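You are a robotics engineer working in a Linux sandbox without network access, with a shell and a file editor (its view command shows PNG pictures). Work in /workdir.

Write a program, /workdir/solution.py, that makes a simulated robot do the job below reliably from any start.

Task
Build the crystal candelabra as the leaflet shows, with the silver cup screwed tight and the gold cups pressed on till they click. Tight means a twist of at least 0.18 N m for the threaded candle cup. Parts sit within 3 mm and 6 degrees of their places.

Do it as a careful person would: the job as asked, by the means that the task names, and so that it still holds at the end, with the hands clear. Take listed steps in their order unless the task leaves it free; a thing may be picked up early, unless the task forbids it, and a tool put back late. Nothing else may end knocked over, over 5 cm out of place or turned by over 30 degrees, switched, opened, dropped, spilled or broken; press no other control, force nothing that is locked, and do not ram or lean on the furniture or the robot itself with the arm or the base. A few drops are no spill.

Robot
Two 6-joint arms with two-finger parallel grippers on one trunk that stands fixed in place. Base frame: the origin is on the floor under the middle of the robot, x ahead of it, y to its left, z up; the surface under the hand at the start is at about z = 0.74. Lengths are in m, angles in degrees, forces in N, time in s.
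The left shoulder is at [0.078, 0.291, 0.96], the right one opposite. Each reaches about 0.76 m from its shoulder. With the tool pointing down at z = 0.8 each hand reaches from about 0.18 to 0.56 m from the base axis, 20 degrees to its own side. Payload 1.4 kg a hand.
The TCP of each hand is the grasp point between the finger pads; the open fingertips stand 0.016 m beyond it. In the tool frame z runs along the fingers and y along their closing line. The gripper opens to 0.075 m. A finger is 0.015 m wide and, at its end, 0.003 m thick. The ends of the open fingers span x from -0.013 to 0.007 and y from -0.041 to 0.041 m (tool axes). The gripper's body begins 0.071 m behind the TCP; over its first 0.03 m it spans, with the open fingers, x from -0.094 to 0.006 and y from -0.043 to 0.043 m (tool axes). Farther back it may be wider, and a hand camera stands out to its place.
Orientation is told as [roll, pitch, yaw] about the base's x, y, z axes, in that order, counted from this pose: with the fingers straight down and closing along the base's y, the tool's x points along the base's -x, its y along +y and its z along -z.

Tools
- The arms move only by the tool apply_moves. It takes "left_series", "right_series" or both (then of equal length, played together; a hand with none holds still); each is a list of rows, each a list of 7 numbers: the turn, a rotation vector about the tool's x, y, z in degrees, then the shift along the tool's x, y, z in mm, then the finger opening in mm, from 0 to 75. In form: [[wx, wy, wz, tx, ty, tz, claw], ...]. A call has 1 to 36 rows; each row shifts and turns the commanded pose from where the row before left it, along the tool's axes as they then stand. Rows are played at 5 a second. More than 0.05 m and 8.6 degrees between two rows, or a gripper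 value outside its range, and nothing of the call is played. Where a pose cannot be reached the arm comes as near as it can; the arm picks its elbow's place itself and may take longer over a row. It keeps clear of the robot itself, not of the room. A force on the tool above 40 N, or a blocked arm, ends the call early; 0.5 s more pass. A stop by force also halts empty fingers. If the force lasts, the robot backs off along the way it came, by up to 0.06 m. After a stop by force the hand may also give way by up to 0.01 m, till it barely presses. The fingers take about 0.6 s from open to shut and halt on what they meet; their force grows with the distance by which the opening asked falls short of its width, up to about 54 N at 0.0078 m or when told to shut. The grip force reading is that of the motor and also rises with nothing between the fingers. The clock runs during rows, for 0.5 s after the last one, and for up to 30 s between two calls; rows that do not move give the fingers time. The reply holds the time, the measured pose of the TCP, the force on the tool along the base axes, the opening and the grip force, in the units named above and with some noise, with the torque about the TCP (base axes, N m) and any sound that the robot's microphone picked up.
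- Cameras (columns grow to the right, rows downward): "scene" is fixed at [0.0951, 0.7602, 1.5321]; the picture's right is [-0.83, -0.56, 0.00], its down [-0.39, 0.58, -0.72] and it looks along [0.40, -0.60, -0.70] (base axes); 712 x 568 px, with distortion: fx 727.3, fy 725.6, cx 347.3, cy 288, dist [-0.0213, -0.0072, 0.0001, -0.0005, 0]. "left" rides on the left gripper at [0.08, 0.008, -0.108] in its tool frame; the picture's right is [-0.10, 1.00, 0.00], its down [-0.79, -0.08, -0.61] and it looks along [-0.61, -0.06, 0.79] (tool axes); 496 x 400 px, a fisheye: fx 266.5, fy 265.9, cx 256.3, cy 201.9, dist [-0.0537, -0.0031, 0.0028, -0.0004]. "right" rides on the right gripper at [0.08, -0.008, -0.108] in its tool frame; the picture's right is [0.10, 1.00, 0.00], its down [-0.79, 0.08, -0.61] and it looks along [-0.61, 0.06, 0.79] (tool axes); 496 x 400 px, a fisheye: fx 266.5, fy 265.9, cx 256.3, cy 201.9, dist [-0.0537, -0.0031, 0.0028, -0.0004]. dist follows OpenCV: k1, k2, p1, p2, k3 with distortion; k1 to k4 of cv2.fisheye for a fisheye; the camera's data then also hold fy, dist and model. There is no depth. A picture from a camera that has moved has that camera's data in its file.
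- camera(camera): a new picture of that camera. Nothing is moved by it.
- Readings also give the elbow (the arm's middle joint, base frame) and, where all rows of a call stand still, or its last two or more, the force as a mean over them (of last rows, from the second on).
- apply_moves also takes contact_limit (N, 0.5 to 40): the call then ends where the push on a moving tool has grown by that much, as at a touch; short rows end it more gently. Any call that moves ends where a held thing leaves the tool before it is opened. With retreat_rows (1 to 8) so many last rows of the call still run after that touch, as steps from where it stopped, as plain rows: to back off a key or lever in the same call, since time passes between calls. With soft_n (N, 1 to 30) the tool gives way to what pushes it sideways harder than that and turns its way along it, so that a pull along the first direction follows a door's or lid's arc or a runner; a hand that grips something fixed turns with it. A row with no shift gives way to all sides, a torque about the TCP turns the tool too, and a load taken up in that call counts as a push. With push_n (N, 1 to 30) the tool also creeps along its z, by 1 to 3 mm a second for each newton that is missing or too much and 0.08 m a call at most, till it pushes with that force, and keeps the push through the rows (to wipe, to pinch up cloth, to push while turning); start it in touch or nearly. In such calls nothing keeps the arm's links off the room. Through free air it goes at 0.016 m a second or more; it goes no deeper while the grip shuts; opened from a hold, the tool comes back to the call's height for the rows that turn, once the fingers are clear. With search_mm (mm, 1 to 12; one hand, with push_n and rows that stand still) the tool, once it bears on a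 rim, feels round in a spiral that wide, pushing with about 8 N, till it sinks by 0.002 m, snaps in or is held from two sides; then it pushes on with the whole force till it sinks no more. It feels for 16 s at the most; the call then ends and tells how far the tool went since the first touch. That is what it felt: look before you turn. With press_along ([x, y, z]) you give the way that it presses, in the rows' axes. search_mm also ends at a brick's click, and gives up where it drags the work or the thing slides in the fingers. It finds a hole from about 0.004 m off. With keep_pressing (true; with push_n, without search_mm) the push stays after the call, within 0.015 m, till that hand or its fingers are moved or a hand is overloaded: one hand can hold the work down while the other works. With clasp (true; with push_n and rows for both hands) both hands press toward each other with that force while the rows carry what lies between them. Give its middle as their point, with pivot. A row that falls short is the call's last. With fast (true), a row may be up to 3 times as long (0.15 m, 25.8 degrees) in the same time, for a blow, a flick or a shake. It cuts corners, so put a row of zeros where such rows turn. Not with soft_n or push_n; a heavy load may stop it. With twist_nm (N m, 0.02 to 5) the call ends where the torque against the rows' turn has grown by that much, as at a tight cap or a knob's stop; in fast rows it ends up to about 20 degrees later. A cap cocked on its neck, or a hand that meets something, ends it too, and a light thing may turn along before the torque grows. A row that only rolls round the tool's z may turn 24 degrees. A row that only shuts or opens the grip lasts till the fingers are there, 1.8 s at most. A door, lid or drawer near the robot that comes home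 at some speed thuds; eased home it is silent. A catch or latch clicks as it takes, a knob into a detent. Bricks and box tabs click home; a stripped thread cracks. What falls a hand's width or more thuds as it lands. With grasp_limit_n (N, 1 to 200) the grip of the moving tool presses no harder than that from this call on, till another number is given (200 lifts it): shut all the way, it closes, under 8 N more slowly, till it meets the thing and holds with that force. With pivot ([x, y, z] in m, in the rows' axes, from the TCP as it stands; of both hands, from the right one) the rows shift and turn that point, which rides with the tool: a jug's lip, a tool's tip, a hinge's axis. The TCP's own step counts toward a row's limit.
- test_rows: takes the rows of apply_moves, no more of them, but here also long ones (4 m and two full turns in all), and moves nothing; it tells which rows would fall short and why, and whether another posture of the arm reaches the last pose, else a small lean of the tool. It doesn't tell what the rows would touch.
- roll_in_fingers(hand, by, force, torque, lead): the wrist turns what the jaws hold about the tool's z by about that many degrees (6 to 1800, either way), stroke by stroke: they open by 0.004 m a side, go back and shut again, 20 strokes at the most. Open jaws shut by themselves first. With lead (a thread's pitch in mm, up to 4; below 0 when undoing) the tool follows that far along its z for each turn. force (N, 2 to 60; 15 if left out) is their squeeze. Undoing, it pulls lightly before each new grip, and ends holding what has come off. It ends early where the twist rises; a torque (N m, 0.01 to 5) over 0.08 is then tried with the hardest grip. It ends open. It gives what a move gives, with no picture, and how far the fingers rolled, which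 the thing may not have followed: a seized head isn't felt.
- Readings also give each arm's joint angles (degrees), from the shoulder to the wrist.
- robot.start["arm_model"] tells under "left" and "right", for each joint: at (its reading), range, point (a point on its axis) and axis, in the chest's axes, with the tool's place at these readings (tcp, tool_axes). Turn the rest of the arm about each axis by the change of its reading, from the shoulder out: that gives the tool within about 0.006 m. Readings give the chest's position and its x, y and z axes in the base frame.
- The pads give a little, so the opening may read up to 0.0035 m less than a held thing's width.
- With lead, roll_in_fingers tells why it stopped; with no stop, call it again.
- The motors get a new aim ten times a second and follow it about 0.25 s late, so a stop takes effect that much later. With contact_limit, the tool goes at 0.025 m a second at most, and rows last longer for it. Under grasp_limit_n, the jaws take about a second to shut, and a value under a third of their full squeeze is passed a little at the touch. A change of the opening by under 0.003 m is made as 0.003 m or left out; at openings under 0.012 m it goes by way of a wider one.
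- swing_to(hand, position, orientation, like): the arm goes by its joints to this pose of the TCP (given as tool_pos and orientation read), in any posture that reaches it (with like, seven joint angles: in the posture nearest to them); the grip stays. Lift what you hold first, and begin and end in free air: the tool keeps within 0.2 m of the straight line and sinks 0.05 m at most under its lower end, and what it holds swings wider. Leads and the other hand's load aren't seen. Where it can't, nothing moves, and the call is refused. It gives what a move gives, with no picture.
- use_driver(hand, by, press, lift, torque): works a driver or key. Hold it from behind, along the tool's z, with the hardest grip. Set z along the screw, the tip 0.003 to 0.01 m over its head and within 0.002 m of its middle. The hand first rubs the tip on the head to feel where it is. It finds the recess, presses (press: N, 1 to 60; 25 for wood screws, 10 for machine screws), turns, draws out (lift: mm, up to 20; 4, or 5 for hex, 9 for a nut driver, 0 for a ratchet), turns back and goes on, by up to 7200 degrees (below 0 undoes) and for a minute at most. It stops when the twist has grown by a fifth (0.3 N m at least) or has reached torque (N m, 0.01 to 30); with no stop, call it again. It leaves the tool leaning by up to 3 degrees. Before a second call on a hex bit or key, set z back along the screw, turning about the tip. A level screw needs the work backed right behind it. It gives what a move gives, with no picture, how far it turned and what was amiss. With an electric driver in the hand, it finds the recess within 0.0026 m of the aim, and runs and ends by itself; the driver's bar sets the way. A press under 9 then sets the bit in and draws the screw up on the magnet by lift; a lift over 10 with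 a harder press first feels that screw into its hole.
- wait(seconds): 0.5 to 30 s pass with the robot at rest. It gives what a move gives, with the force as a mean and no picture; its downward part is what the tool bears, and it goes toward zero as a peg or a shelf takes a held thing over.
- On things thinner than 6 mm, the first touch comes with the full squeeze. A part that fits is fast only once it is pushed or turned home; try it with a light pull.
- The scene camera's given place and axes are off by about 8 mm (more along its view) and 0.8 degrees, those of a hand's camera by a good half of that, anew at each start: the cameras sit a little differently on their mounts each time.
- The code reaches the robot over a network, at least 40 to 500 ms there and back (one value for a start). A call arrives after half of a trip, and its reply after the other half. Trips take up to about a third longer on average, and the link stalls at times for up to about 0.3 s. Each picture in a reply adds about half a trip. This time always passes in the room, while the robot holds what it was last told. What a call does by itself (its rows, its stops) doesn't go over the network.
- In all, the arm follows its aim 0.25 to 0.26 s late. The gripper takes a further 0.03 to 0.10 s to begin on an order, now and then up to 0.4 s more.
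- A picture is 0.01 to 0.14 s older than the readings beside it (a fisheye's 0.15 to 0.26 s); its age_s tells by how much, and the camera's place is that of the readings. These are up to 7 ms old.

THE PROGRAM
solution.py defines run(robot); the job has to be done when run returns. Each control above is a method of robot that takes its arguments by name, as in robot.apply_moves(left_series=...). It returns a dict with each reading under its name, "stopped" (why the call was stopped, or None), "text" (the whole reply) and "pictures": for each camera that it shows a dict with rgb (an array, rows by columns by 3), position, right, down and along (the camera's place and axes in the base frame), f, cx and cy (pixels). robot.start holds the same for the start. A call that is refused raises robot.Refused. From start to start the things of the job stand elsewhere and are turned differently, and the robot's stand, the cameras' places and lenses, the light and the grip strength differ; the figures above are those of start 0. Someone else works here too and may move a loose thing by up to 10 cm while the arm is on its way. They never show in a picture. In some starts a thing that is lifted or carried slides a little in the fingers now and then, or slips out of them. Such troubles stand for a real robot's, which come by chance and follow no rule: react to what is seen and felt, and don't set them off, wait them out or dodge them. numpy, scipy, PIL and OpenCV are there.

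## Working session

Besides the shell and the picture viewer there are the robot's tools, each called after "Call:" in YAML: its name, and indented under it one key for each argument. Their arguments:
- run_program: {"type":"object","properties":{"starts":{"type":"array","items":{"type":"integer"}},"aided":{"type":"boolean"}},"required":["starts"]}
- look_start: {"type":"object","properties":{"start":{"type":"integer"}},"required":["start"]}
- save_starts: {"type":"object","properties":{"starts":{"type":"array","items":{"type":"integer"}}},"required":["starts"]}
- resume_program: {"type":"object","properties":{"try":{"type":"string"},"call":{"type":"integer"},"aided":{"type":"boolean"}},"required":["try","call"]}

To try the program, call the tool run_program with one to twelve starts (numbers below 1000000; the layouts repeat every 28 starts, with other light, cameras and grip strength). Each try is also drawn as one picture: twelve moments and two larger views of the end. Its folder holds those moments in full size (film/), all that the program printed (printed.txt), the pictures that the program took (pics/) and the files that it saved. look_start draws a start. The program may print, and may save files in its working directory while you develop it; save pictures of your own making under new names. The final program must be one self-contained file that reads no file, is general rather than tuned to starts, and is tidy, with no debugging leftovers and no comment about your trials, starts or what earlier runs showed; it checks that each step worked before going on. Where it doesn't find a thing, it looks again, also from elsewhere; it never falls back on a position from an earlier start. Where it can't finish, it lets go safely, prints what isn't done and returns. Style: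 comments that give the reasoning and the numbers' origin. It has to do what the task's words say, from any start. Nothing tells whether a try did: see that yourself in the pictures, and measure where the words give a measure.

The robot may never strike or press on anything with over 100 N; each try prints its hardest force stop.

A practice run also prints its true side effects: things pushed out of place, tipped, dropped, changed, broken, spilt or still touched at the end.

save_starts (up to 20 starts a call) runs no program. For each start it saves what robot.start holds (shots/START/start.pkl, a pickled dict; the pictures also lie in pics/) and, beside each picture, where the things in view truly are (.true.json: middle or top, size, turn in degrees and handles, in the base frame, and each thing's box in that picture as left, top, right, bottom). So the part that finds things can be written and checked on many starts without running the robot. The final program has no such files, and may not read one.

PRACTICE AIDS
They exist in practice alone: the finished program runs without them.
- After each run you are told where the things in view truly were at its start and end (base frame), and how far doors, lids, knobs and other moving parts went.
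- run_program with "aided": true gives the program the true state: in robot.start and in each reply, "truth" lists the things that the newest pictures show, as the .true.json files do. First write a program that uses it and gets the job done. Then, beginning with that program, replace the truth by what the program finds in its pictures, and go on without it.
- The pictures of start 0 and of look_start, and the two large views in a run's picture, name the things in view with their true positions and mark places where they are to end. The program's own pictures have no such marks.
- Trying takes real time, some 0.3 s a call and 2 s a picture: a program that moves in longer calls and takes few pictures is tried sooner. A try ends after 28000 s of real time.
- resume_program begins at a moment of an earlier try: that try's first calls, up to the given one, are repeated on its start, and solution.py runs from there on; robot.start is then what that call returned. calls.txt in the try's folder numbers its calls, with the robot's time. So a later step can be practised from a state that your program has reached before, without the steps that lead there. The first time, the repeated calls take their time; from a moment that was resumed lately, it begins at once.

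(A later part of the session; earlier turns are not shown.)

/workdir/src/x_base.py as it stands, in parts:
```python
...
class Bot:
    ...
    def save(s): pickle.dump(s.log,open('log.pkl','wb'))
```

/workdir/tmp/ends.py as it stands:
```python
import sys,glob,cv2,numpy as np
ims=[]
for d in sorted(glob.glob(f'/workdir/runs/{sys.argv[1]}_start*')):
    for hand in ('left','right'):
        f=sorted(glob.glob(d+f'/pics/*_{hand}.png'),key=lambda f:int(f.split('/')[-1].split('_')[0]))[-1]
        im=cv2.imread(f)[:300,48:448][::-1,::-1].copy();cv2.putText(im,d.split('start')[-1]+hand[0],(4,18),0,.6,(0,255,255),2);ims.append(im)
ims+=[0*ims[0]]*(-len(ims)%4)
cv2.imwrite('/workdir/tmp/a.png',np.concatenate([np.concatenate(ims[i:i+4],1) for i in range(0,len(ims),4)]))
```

View /workdir/tmp/a.png

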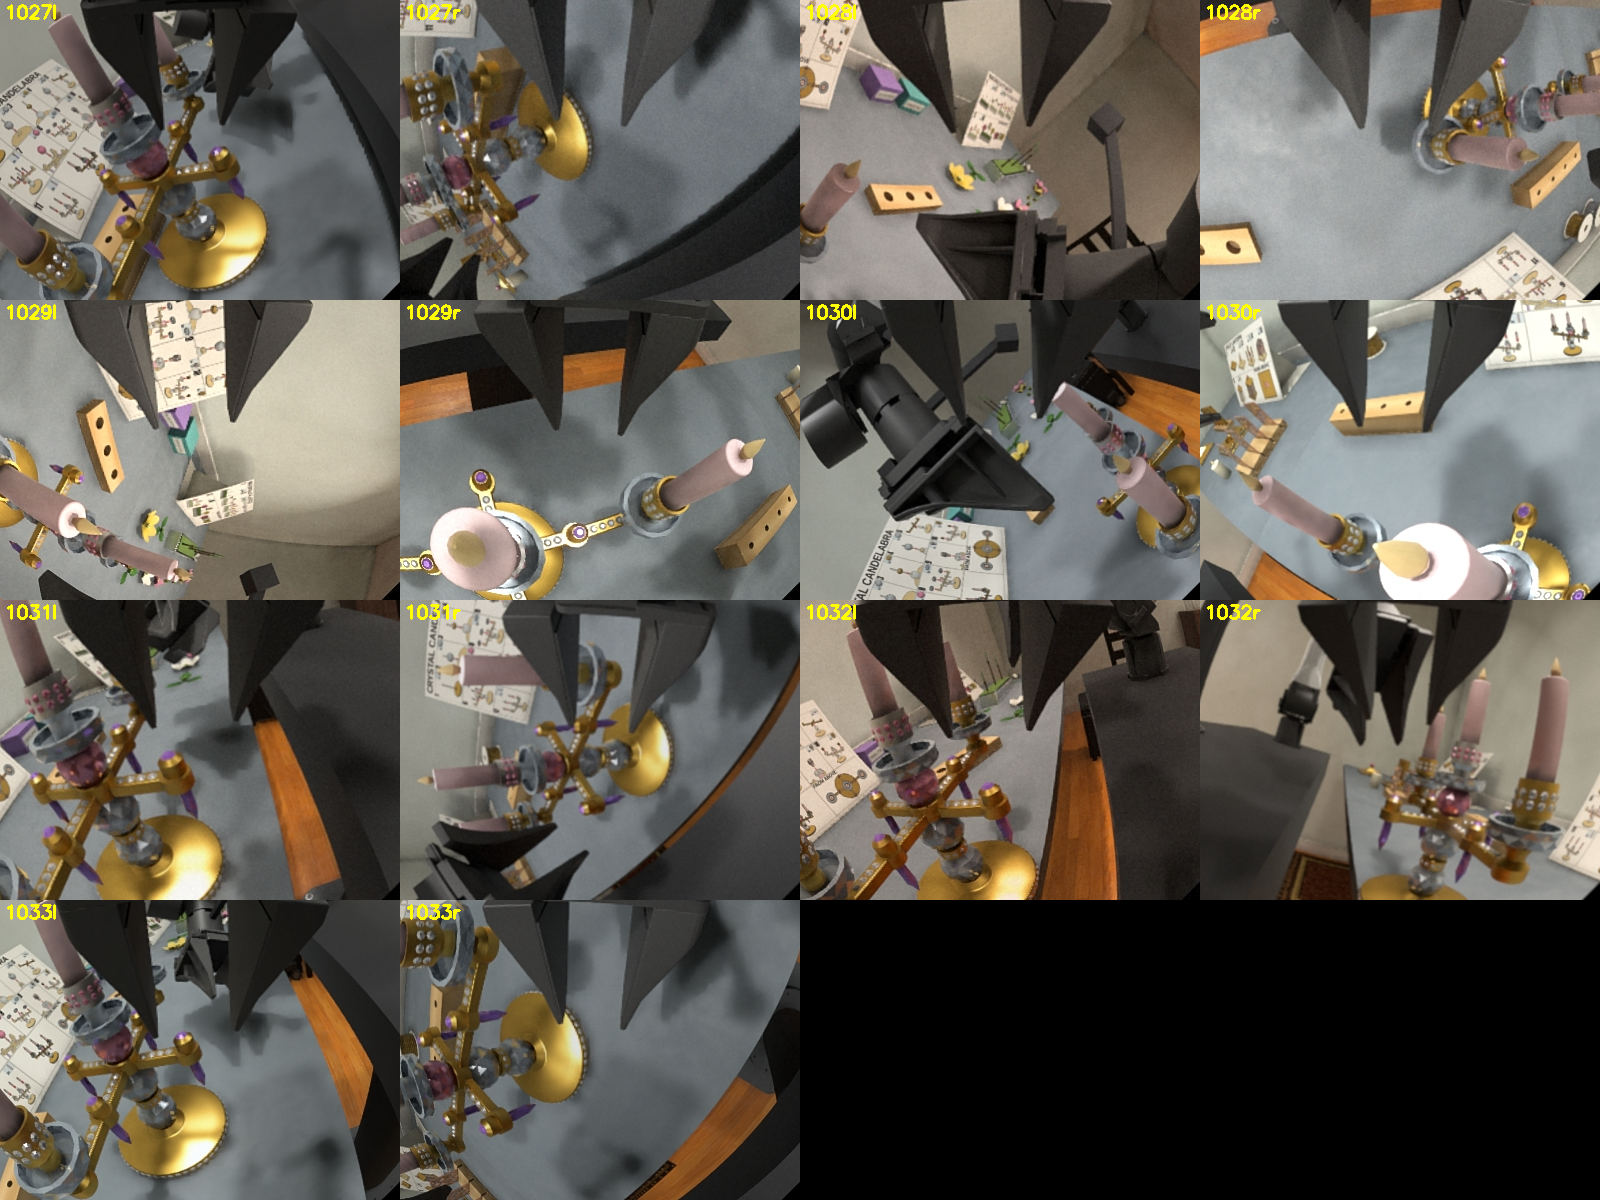

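```bash
cd /workdir; rm -f tmp/a.png; python3 - <<'EOF'
import glob,os
from PIL import Image, ImageDraw
fs=sorted(glob.glob('runs/070_start1028/pics/*.png'),key=lambda f:int(os.path.basename(f).split('_')[0]))[-6:]
im=Image.new('RGB',(496*3,800))
for i,f in enumerate(fs):
    t=Image.open(f).convert('RGB'); ImageDraw.Draw(t).text((3,3),os.path.basename(f),fill=(255,255,0)); im.paste(t,((i%3)*496,(i//3)*400))
im.save('tmp/a.png')
EOF
```

```text
(no output)
```

View /workdir/tmp/a.png

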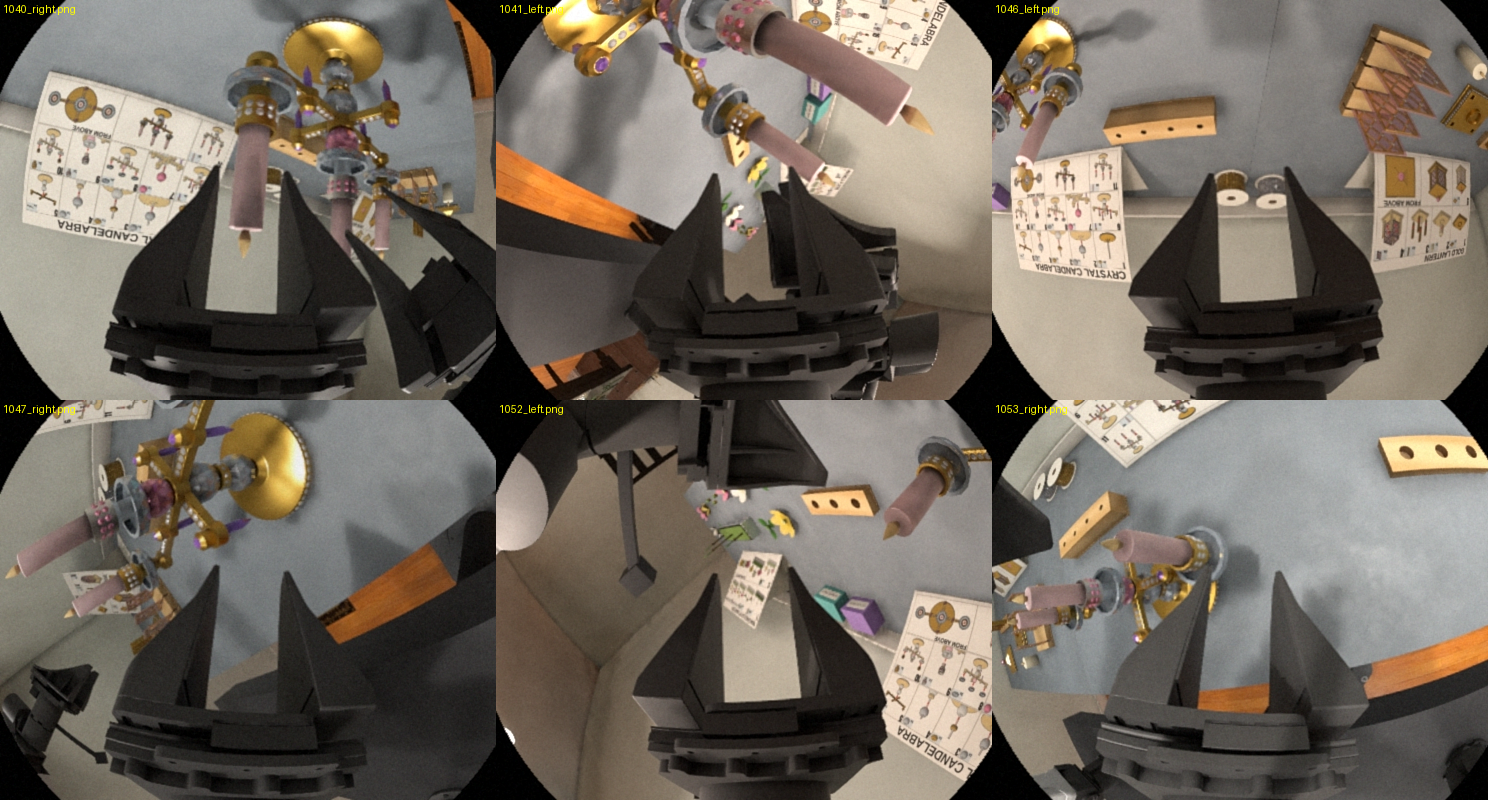

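Call:
run_program:
  starts: [1034,1035,1036,1037,1038,1039,1040]

```text
start 1034: the program ran to its end; ended at 1753 s after 1003 calls; force stops 0; side effects: none; picture: runs/071_start1034/film.png
truly, at the start (base frame, m): candelabra foot middle [0.414, -0.031, 0.825], turned -137.0 degrees; large crystal ball middle [0.529, 0.428, 0.757], turned -95.0 degrees; spacer ring middle [0.212, 0.12, 0.747], turned -17.0 degrees; large crystal ball middle [0.57, 0.024, 0.757], turned -26.0 degrees; cross arm middle [0.325, 0.225, 0.761], turned -90.0 degrees; small crystal ball middle [0.434, 0.306, 0.755], turned -94.0 degrees; drip dish middle [0.293, -0.418, 0.746], turned -70.0 degrees; drip dish middle [0.357, -0.215, 0.746], turned -92.0 degrees; drip dish middle [0.268, -0.102, 0.746], turned 15.0 degrees; taper candle middle [0.53, -0.273, 0.798], turned -57.0 degrees; taper candle middle [0.563, -0.325, 0.798], turned -57.0 degrees; taper candle middle [0.597, -0.377, 0.798], turned -57.0 degrees; crystal drop middle [0.678, 0.392, 0.746], turned -130.0 degrees; crystal drop middle [0.506, 0.096, 0.746], turned -132.0 degrees; crystal drop middle [0.438, 0.15, 0.746], turned -38.0 degrees; crystal drop middle [0.593, 0.312, 0.746], turned -164.0 degrees
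truly, at the end (base frame, m): candelabra foot middle [0.309, -0.011, 0.825], turned -118.0 degrees; large crystal ball middle [0.31, -0.011, 0.831], turned -146.0 degrees; spacer ring middle [0.31, -0.012, 0.807], turned -129.0 degrees; large crystal ball middle [0.309, -0.011, 0.783], turned -46.0 degrees; cross arm middle [0.309, -0.011, 0.869], turned -91.0 degrees; small crystal ball middle [0.31, -0.011, 0.879], turned -145.0 degrees; drip dish middle [0.311, 0.11, 0.882], turned 41.0 degrees; drip dish middle [0.31, -0.012, 0.9], turned -64.0 degrees; drip dish middle [0.308, -0.131, 0.882], turned -32.0 degrees; taper candle middle [0.309, -0.012, 0.971], turned -10.0 degrees; taper candle middle [0.311, 0.109, 0.947], turned 9.0 degrees; taper candle middle [0.307, -0.131, 0.947], turned -20.0 degrees; crystal drop middle [0.308, -0.07, 0.841], turned 94.0 degrees; crystal drop middle [0.31, 0.049, 0.841], turned -26.0 degrees; crystal drop middle [0.369, -0.012, 0.841], turned 10.0 degrees; crystal drop middle [0.249, -0.01, 0.841], turned 135.0 degrees
Trouble: the drip dish is no longer where it was.
The twist on the silver cup reads 0.53 N m.
The gold cup has clicked.
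The gold cup has clicked.
The candelabra is built.

start 1035: the program ran to its end; ended at 1476 s after 963 calls; force stops 0; side effects: none; picture: runs/071_start1035/film.png
truly, at the start (base frame, m): candelabra foot middle [0.561, 0.029, 0.825], turned 140.0 degrees; large crystal ball middle [0.703, 0.424, 0.757], turned 23.0 degrees; spacer ring middle [0.648, 0.526, 0.747], turned 76.0 degrees; large crystal ball middle [0.39, 0.155, 0.757], turned -161.0 degrees; cross arm middle [0.345, 0.332, 0.761], turned -89.0 degrees; small crystal ball middle [0.469, 0.202, 0.755], turned -2.0 degrees; drip dish middle [0.291, 0.016, 0.746], turned -88.0 degrees; drip dish middle [0.408, -0.058, 0.746], turned 103.0 degrees; drip dish middle [0.456, -0.173, 0.746], turned 15.0 degrees; taper candle middle [0.575, -0.139, 0.798], turned -69.0 degrees; taper candle middle [0.597, -0.197, 0.798], turned -69.0 degrees; taper candle middle [0.619, -0.255, 0.798], turned -69.0 degrees; crystal drop middle [0.423, 0.08, 0.746], turned -61.0 degrees; crystal drop middle [0.496, 0.393, 0.746], turned 5.0 degrees; crystal drop middle [0.476, 0.499, 0.746], turned 117.0 degrees; crystal drop middle [0.453, 0.284, 0.746], turned 173.0 degrees
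truly, at the end (base frame, m): candelabra foot middle [0.328, 0.064, 0.825], turned 163.0 degrees; large crystal ball middle [0.328, 0.064, 0.831], turned 11.0 degrees; spacer ring middle [0.329, 0.064, 0.807], turned 16.0 degrees; large crystal ball middle [0.327, 0.064, 0.783], turned 178.0 degrees; cross arm middle [0.327, 0.064, 0.869], turned -90.0 degrees; small crystal ball middle [0.327, 0.063, 0.879], turned -22.0 degrees; drip dish middle [0.328, 0.063, 0.9], turned -95.0 degrees; drip dish middle [0.328, -0.055, 0.882], turned 114.0 degrees; drip dish middle [0.327, 0.184, 0.882], turned 56.0 degrees; taper candle middle [0.328, 0.064, 0.971], turned -40.0 degrees; taper candle middle [0.327, 0.185, 0.947], turned -20.0 degrees; taper candle middle [0.327, -0.055, 0.947], turned -39.0 degrees; crystal drop middle [0.328, 0.005, 0.841], turned -27.0 degrees; crystal drop middle [0.386, 0.065, 0.841], turned 74.0 degrees; crystal drop middle [0.267, 0.064, 0.841], turned -1.0 degrees; crystal drop middle [0.327, 0.123, 0.841], turned 24.0 degrees
The twist on the silver cup reads 0.49 N m.
The gold cup has clicked.
Trouble: the gold cup slipped out of the right hand.
The gold cup has clicked.
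The candelabra is built.

start 1036: the program ran to its end; ended at 1468 s after 1006 calls; force stops 0; side effects: none; picture: runs/071_start1036/film.png
truly, at the start (base frame, m): candelabra foot middle [0.593, 0.098, 0.825], turned 177.0 degrees; large crystal ball middle [0.558, 0.48, 0.757], turned 179.0 degrees; spacer ring middle [0.503, -0.009, 0.747], turned 154.0 degrees; large crystal ball middle [0.494, -0.072, 0.757], turned -54.0 degrees; cross arm middle [0.375, 0.275, 0.761], turned -90.0 degrees; small crystal ball middle [0.494, 0.473, 0.755], turned 12.0 degrees; drip dish middle [0.405, -0.082, 0.746], turned 130.0 degrees; drip dish middle [0.264, -0.048, 0.746], turned -59.0 degrees; drip dish middle [0.314, -0.134, 0.746], turned -173.0 degrees; taper candle middle [0.579, -0.202, 0.798], turned -92.0 degrees; taper candle middle [0.577, -0.263, 0.798], turned -92.0 degrees; taper candle middle [0.574, -0.325, 0.798], turned -92.0 degrees; crystal drop middle [0.505, 0.294, 0.746], turned -125.0 degrees; crystal drop middle [0.456, 0.045, 0.746], turned 74.0 degrees; crystal drop middle [0.727, 0.462, 0.746], turned -122.0 degrees; crystal drop middle [0.627, 0.453, 0.746], turned 91.0 degrees
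truly, at the end (base frame, m): candelabra foot middle [0.317, 0.065, 0.825], turned 133.0 degrees; large crystal ball middle [0.317, 0.065, 0.783], turned 119.0 degrees; spacer ring middle [0.317, 0.065, 0.807], turned 154.0 degrees; large crystal ball middle [0.317, 0.065, 0.831], turned -55.0 degrees; cross arm middle [0.316, 0.066, 0.869], turned -89.0 degrees; small crystal ball middle [0.317, 0.065, 0.879], turned -48.0 degrees; drip dish middle [0.314, 0.186, 0.882], turned 131.0 degrees; drip dish middle [0.317, 0.065, 0.9], turned -7.0 degrees; drip dish middle [0.318, -0.055, 0.882], turned -172.0 degrees; taper candle middle [0.318, -0.055, 0.947], turned -60.0 degrees; taper candle middle [0.315, 0.185, 0.947], turned -29.0 degrees; taper candle middle [0.316, 0.065, 0.971], turned -39.0 degrees; crystal drop middle [0.315, 0.126, 0.841], turned -27.0 degrees; crystal drop middle [0.375, 0.066, 0.841], turned -3.0 degrees; crystal drop middle [0.256, 0.064, 0.841], turned 145.0 degrees; crystal drop middle [0.317, 0.005, 0.841], turned 66.0 degrees
The twist on the silver cup reads 0.33 N m.
The gold cup has clicked.
The gold cup has clicked.
The candelabra is built.

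start 1037: the program ran to its end; ended at 1430 s after 1003 calls; force stops 0; side effects: none; picture: runs/071_start1037/film.png
truly, at the start (base frame, m): candelabra foot middle [0.508, 0.027, 0.825], turned -95.0 degrees; large crystal ball middle [0.645, 0.146, 0.757], turned -31.0 degrees; spacer ring middle [0.353, -0.027, 0.747], turned 65.0 degrees; large crystal ball middle [0.397, 0.055, 0.757], turned 87.0 degrees; cross arm middle [0.366, 0.286, 0.761], turned 76.0 degrees; small crystal ball middle [0.515, 0.273, 0.755], turned -24.0 degrees; drip dish middle [0.54, -0.105, 0.746], turned 180.0 degrees; drip dish middle [0.418, -0.307, 0.746], turned 49.0 degrees; drip dish middle [0.329, -0.27, 0.746], turned 23.0 degrees; taper candle middle [0.64, -0.11, 0.798], turned -93.0 degrees; taper candle middle [0.637, -0.172, 0.798], turned -93.0 degrees; taper candle middle [0.634, -0.234, 0.798], turned -93.0 degrees; crystal drop middle [0.699, 0.472, 0.746], turned 75.0 degrees; crystal drop middle [0.646, 0.073, 0.746], turned -92.0 degrees; crystal drop middle [0.618, 0.47, 0.746], turned 40.0 degrees; crystal drop middle [0.558, 0.147, 0.746], turned 102.0 degrees
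truly, at the end (base frame, m): candelabra foot middle [0.381, 0.071, 0.825], turned -75.0 degrees; large crystal ball middle [0.381, 0.071, 0.831], turned -59.0 degrees; spacer ring middle [0.381, 0.071, 0.807], turned 76.0 degrees; large crystal ball middle [0.381, 0.071, 0.783], turned 110.0 degrees; cross arm middle [0.381, 0.072, 0.869], turned 90.0 degrees; small crystal ball middle [0.381, 0.071, 0.879], turned -66.0 degrees; drip dish middle [0.381, 0.192, 0.882], turned -142.0 degrees; drip dish middle [0.382, 0.071, 0.9], turned 92.0 degrees; drip dish middle [0.382, -0.048, 0.882], turned 44.0 degrees; taper candle middle [0.382, -0.048, 0.947], turned -65.0 degrees; taper candle middle [0.38, 0.191, 0.947], turned -40.0 degrees; taper candle middle [0.382, 0.071, 0.971], turned -51.0 degrees; crystal drop middle [0.382, 0.013, 0.841], turned 35.0 degrees; crystal drop middle [0.441, 0.072, 0.841], turned -28.0 degrees; crystal drop middle [0.321, 0.072, 0.841], turned -7.0 degrees; crystal drop middle [0.381, 0.133, 0.841], turned -24.0 degrees
Trouble: the cross arm is no longer where it was.
The twist on the silver cup reads 0.38 N m.
The gold cup has clicked.
The gold cup has clicked.
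The candelabra is built.

start 1038: the program ran to its end; ended at 1383 s after 945 calls; force stops 0; side effects: none; picture: runs/071_start1038/film.png
truly, at the start (base frame, m): candelabra foot middle [0.499, 0.034, 0.825], turned -89.0 degrees; large crystal ball middle [0.477, 0.41, 0.757], turned 70.0 degrees; spacer ring middle [0.605, 0.095, 0.747], turned -36.0 degrees; large crystal ball middle [0.41, 0.485, 0.757], turned 16.0 degrees; cross arm middle [0.316, 0.296, 0.761], turned 104.0 degrees; small crystal ball middle [0.604, 0.0, 0.755], turned 9.0 degrees; drip dish middle [0.464, -0.134, 0.746], turned 164.0 degrees; drip dish middle [0.35, -0.269, 0.746], turned 104.0 degrees; drip dish middle [0.322, 0.036, 0.746], turned 151.0 degrees; taper candle middle [0.565, -0.178, 0.798], turned -90.0 degrees; taper candle middle [0.565, -0.24, 0.798], turned -90.0 degrees; taper candle middle [0.565, -0.302, 0.798], turned -90.0 degrees; crystal drop middle [0.679, 0.487, 0.746], turned 9.0 degrees; crystal drop middle [0.453, 0.221, 0.746], turned 155.0 degrees; crystal drop middle [0.565, 0.156, 0.746], turned -126.0 degrees; crystal drop middle [0.497, 0.308, 0.746], turned 135.0 degrees
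truly, at the end (base frame, m): candelabra foot middle [0.315, -0.008, 0.825], turned -70.0 degrees; large crystal ball middle [0.315, -0.008, 0.783], turned -3.0 degrees; spacer ring middle [0.315, -0.009, 0.807], turned -77.0 degrees; large crystal ball middle [0.314, -0.009, 0.831], turned -64.0 degrees; cross arm middle [0.314, -0.008, 0.869], turned 92.0 degrees; small crystal ball middle [0.314, -0.009, 0.879], turned 28.0 degrees; drip dish middle [0.314, -0.009, 0.9], turned -167.0 degrees; drip dish middle [0.319, -0.128, 0.882], turned 122.0 degrees; drip dish middle [0.309, 0.112, 0.882], turned 164.0 degrees; taper candle middle [0.319, -0.129, 0.947], turned -69.0 degrees; taper candle middle [0.31, 0.111, 0.947], turned -30.0 degrees; taper candle middle [0.315, -0.008, 0.971], turned -38.0 degrees; crystal drop middle [0.254, -0.01, 0.841], turned 109.0 degrees; crystal drop middle [0.374, -0.006, 0.841], turned 62.0 degrees; crystal drop middle [0.312, 0.052, 0.841], turned -25.0 degrees; crystal drop middle [0.316, -0.067, 0.841], turned -50.0 degrees
The twist on the silver cup reads 0.55 N m.
The gold cup has clicked.
The gold cup has clicked.
The candelabra is built.

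start 1039: the program ran to its end; ended at 1599 s after 994 calls; force stops 0; side effects: none; picture: runs/071_start1039/film.png
truly, at the start (base frame, m): candelabra foot middle [0.536, 0.137, 0.825], turned 96.0 degrees; large crystal ball middle [0.619, 0.374, 0.757], turned 0.0 degrees; spacer ring middle [0.467, -0.06, 0.747], turned -99.0 degrees; large crystal ball middle [0.447, 0.292, 0.757], turned -43.0 degrees; cross arm middle [0.314, 0.305, 0.761], turned -96.0 degrees; small crystal ball middle [0.652, 0.462, 0.755], turned -165.0 degrees; drip dish middle [0.36, -0.111, 0.746], turned 100.0 degrees; drip dish middle [0.358, -0.198, 0.746], turned 17.0 degrees; drip dish middle [0.563, -0.019, 0.746], turned -77.0 degrees; taper candle middle [0.511, -0.13, 0.798], turned -92.0 degrees; taper candle middle [0.509, -0.192, 0.798], turned -92.0 degrees; taper candle middle [0.507, -0.254, 0.798], turned -92.0 degrees; crystal drop middle [0.599, 0.437, 0.746], turned -45.0 degrees; crystal drop middle [0.61, 0.307, 0.746], turned -58.0 degrees; crystal drop middle [0.463, 0.401, 0.746], turned -4.0 degrees; crystal drop middle [0.5, 0.442, 0.746], turned 167.0 degrees
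truly, at the end (base frame, m): candelabra foot middle [0.397, 0.127, 0.825], turned 68.0 degrees; large crystal ball middle [0.398, 0.127, 0.831], turned -30.0 degrees; spacer ring middle [0.397, 0.127, 0.807], turned -90.0 degrees; large crystal ball middle [0.397, 0.127, 0.783], turned -73.0 degrees; cross arm middle [0.397, 0.126, 0.869], turned -91.0 degrees; small crystal ball middle [0.397, 0.126, 0.879], turned -179.0 degrees; drip dish middle [0.395, 0.007, 0.882], turned 116.0 degrees; drip dish middle [0.4, 0.247, 0.882], turned 66.0 degrees; drip dish middle [0.397, 0.126, 0.9], turned -57.0 degrees; taper candle middle [0.399, 0.247, 0.947], turned -78.0 degrees; taper candle middle [0.395, 0.006, 0.947], turned -60.0 degrees; taper candle middle [0.397, 0.126, 0.971], turned -39.0 degrees; crystal drop middle [0.396, 0.067, 0.841], turned 156.0 degrees; crystal drop middle [0.398, 0.185, 0.841], turned -42.0 degrees; crystal drop middle [0.456, 0.125, 0.841], turned -13.0 degrees; crystal drop middle [0.338, 0.127, 0.841], turned 53.0 degrees
Trouble: the silver cup is no longer where it was.
The twist on the silver cup reads 0.37 N m.
The gold cup has clicked.
The gold cup has clicked.
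The candelabra is built.

start 1040: the program ran to its end; ended at 1572 s after 1092 calls; force stops 0; side effects: none; picture: runs/071_start1040/film.png
truly, at the start (base frame, m): candelabra foot middle [0.366, -0.279, 0.825], turned 167.0 degrees; large crystal ball middle [0.568, 0.563, 0.757], turned -99.0 degrees; spacer ring middle [0.607, 0.362, 0.747], turned -150.0 degrees; large crystal ball middle [0.668, 0.451, 0.757], turned -7.0 degrees; cross arm middle [0.361, 0.326, 0.761], turned -93.0 degrees; small crystal ball middle [0.346, 0.503, 0.755], turned -156.0 degrees; drip dish middle [0.359, 0.081, 0.746], turned -15.0 degrees; drip dish middle [0.213, 0.189, 0.746], turned 133.0 degrees; drip dish middle [0.262, -0.146, 0.746], turned -154.0 degrees; taper candle middle [0.453, -0.019, 0.798], turned -82.0 degrees; taper candle middle [0.462, -0.08, 0.798], turned -82.0 degrees; taper candle middle [0.471, -0.142, 0.798], turned -82.0 degrees; crystal drop middle [0.41, 0.541, 0.746], turned 16.0 degrees; crystal drop middle [0.486, 0.071, 0.746], turned 49.0 degrees; crystal drop middle [0.628, 0.255, 0.746], turned 175.0 degrees; crystal drop middle [0.592, 0.149, 0.746], turned 0.0 degrees
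truly, at the end (base frame, m): candelabra foot middle [0.327, 0.111, 0.825], turned -153.0 degrees; large crystal ball middle [0.326, 0.11, 0.783], turned -166.0 degrees; spacer ring middle [0.326, 0.111, 0.807], turned 176.0 degrees; large crystal ball middle [0.326, 0.111, 0.831], turned -27.0 degrees; cross arm middle [0.326, 0.111, 0.869], turned -89.0 degrees; small crystal ball middle [0.326, 0.111, 0.879], turned 124.0 degrees; drip dish middle [0.326, 0.11, 0.9], turned -25.0 degrees; drip dish middle [0.324, 0.231, 0.882], turned 102.0 degrees; drip dish middle [0.327, -0.009, 0.882], turned -113.0 degrees; taper candle middle [0.329, -0.009, 0.947], turned -71.0 degrees; taper candle middle [0.325, 0.231, 0.947], turned -49.0 degrees; taper candle middle [0.327, 0.11, 0.971], turned -41.0 degrees; crystal drop middle [0.385, 0.113, 0.841], turned 105.0 degrees; crystal drop middle [0.325, 0.172, 0.841], turned -16.0 degrees; crystal drop middle [0.265, 0.109, 0.841], turned 76.0 degrees; crystal drop middle [0.326, 0.051, 0.841], turned -56.0 degrees
Trouble: no room for a second hand on the drop.
Trouble: the drop slipped out of the left hand.
The twist on the silver cup reads 0.50 N m.
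The gold cup has clicked.
The gold cup has clicked.
The candelabra is built.
```

```bash
cd /workdir; cmp solution.py old/final_candidate_2.py && cmp solution.py runs/071_start1040/solution.py && echo "same file"; ls runs | tail -9; rm -f tmp/a.png; python3 tmp/ends.py 071
```

```text
same file
070_start1032
070_start1033
071_start1034
071_start1035
071_start1036
071_start1037
071_start1038
071_start1039
071_start1040
```

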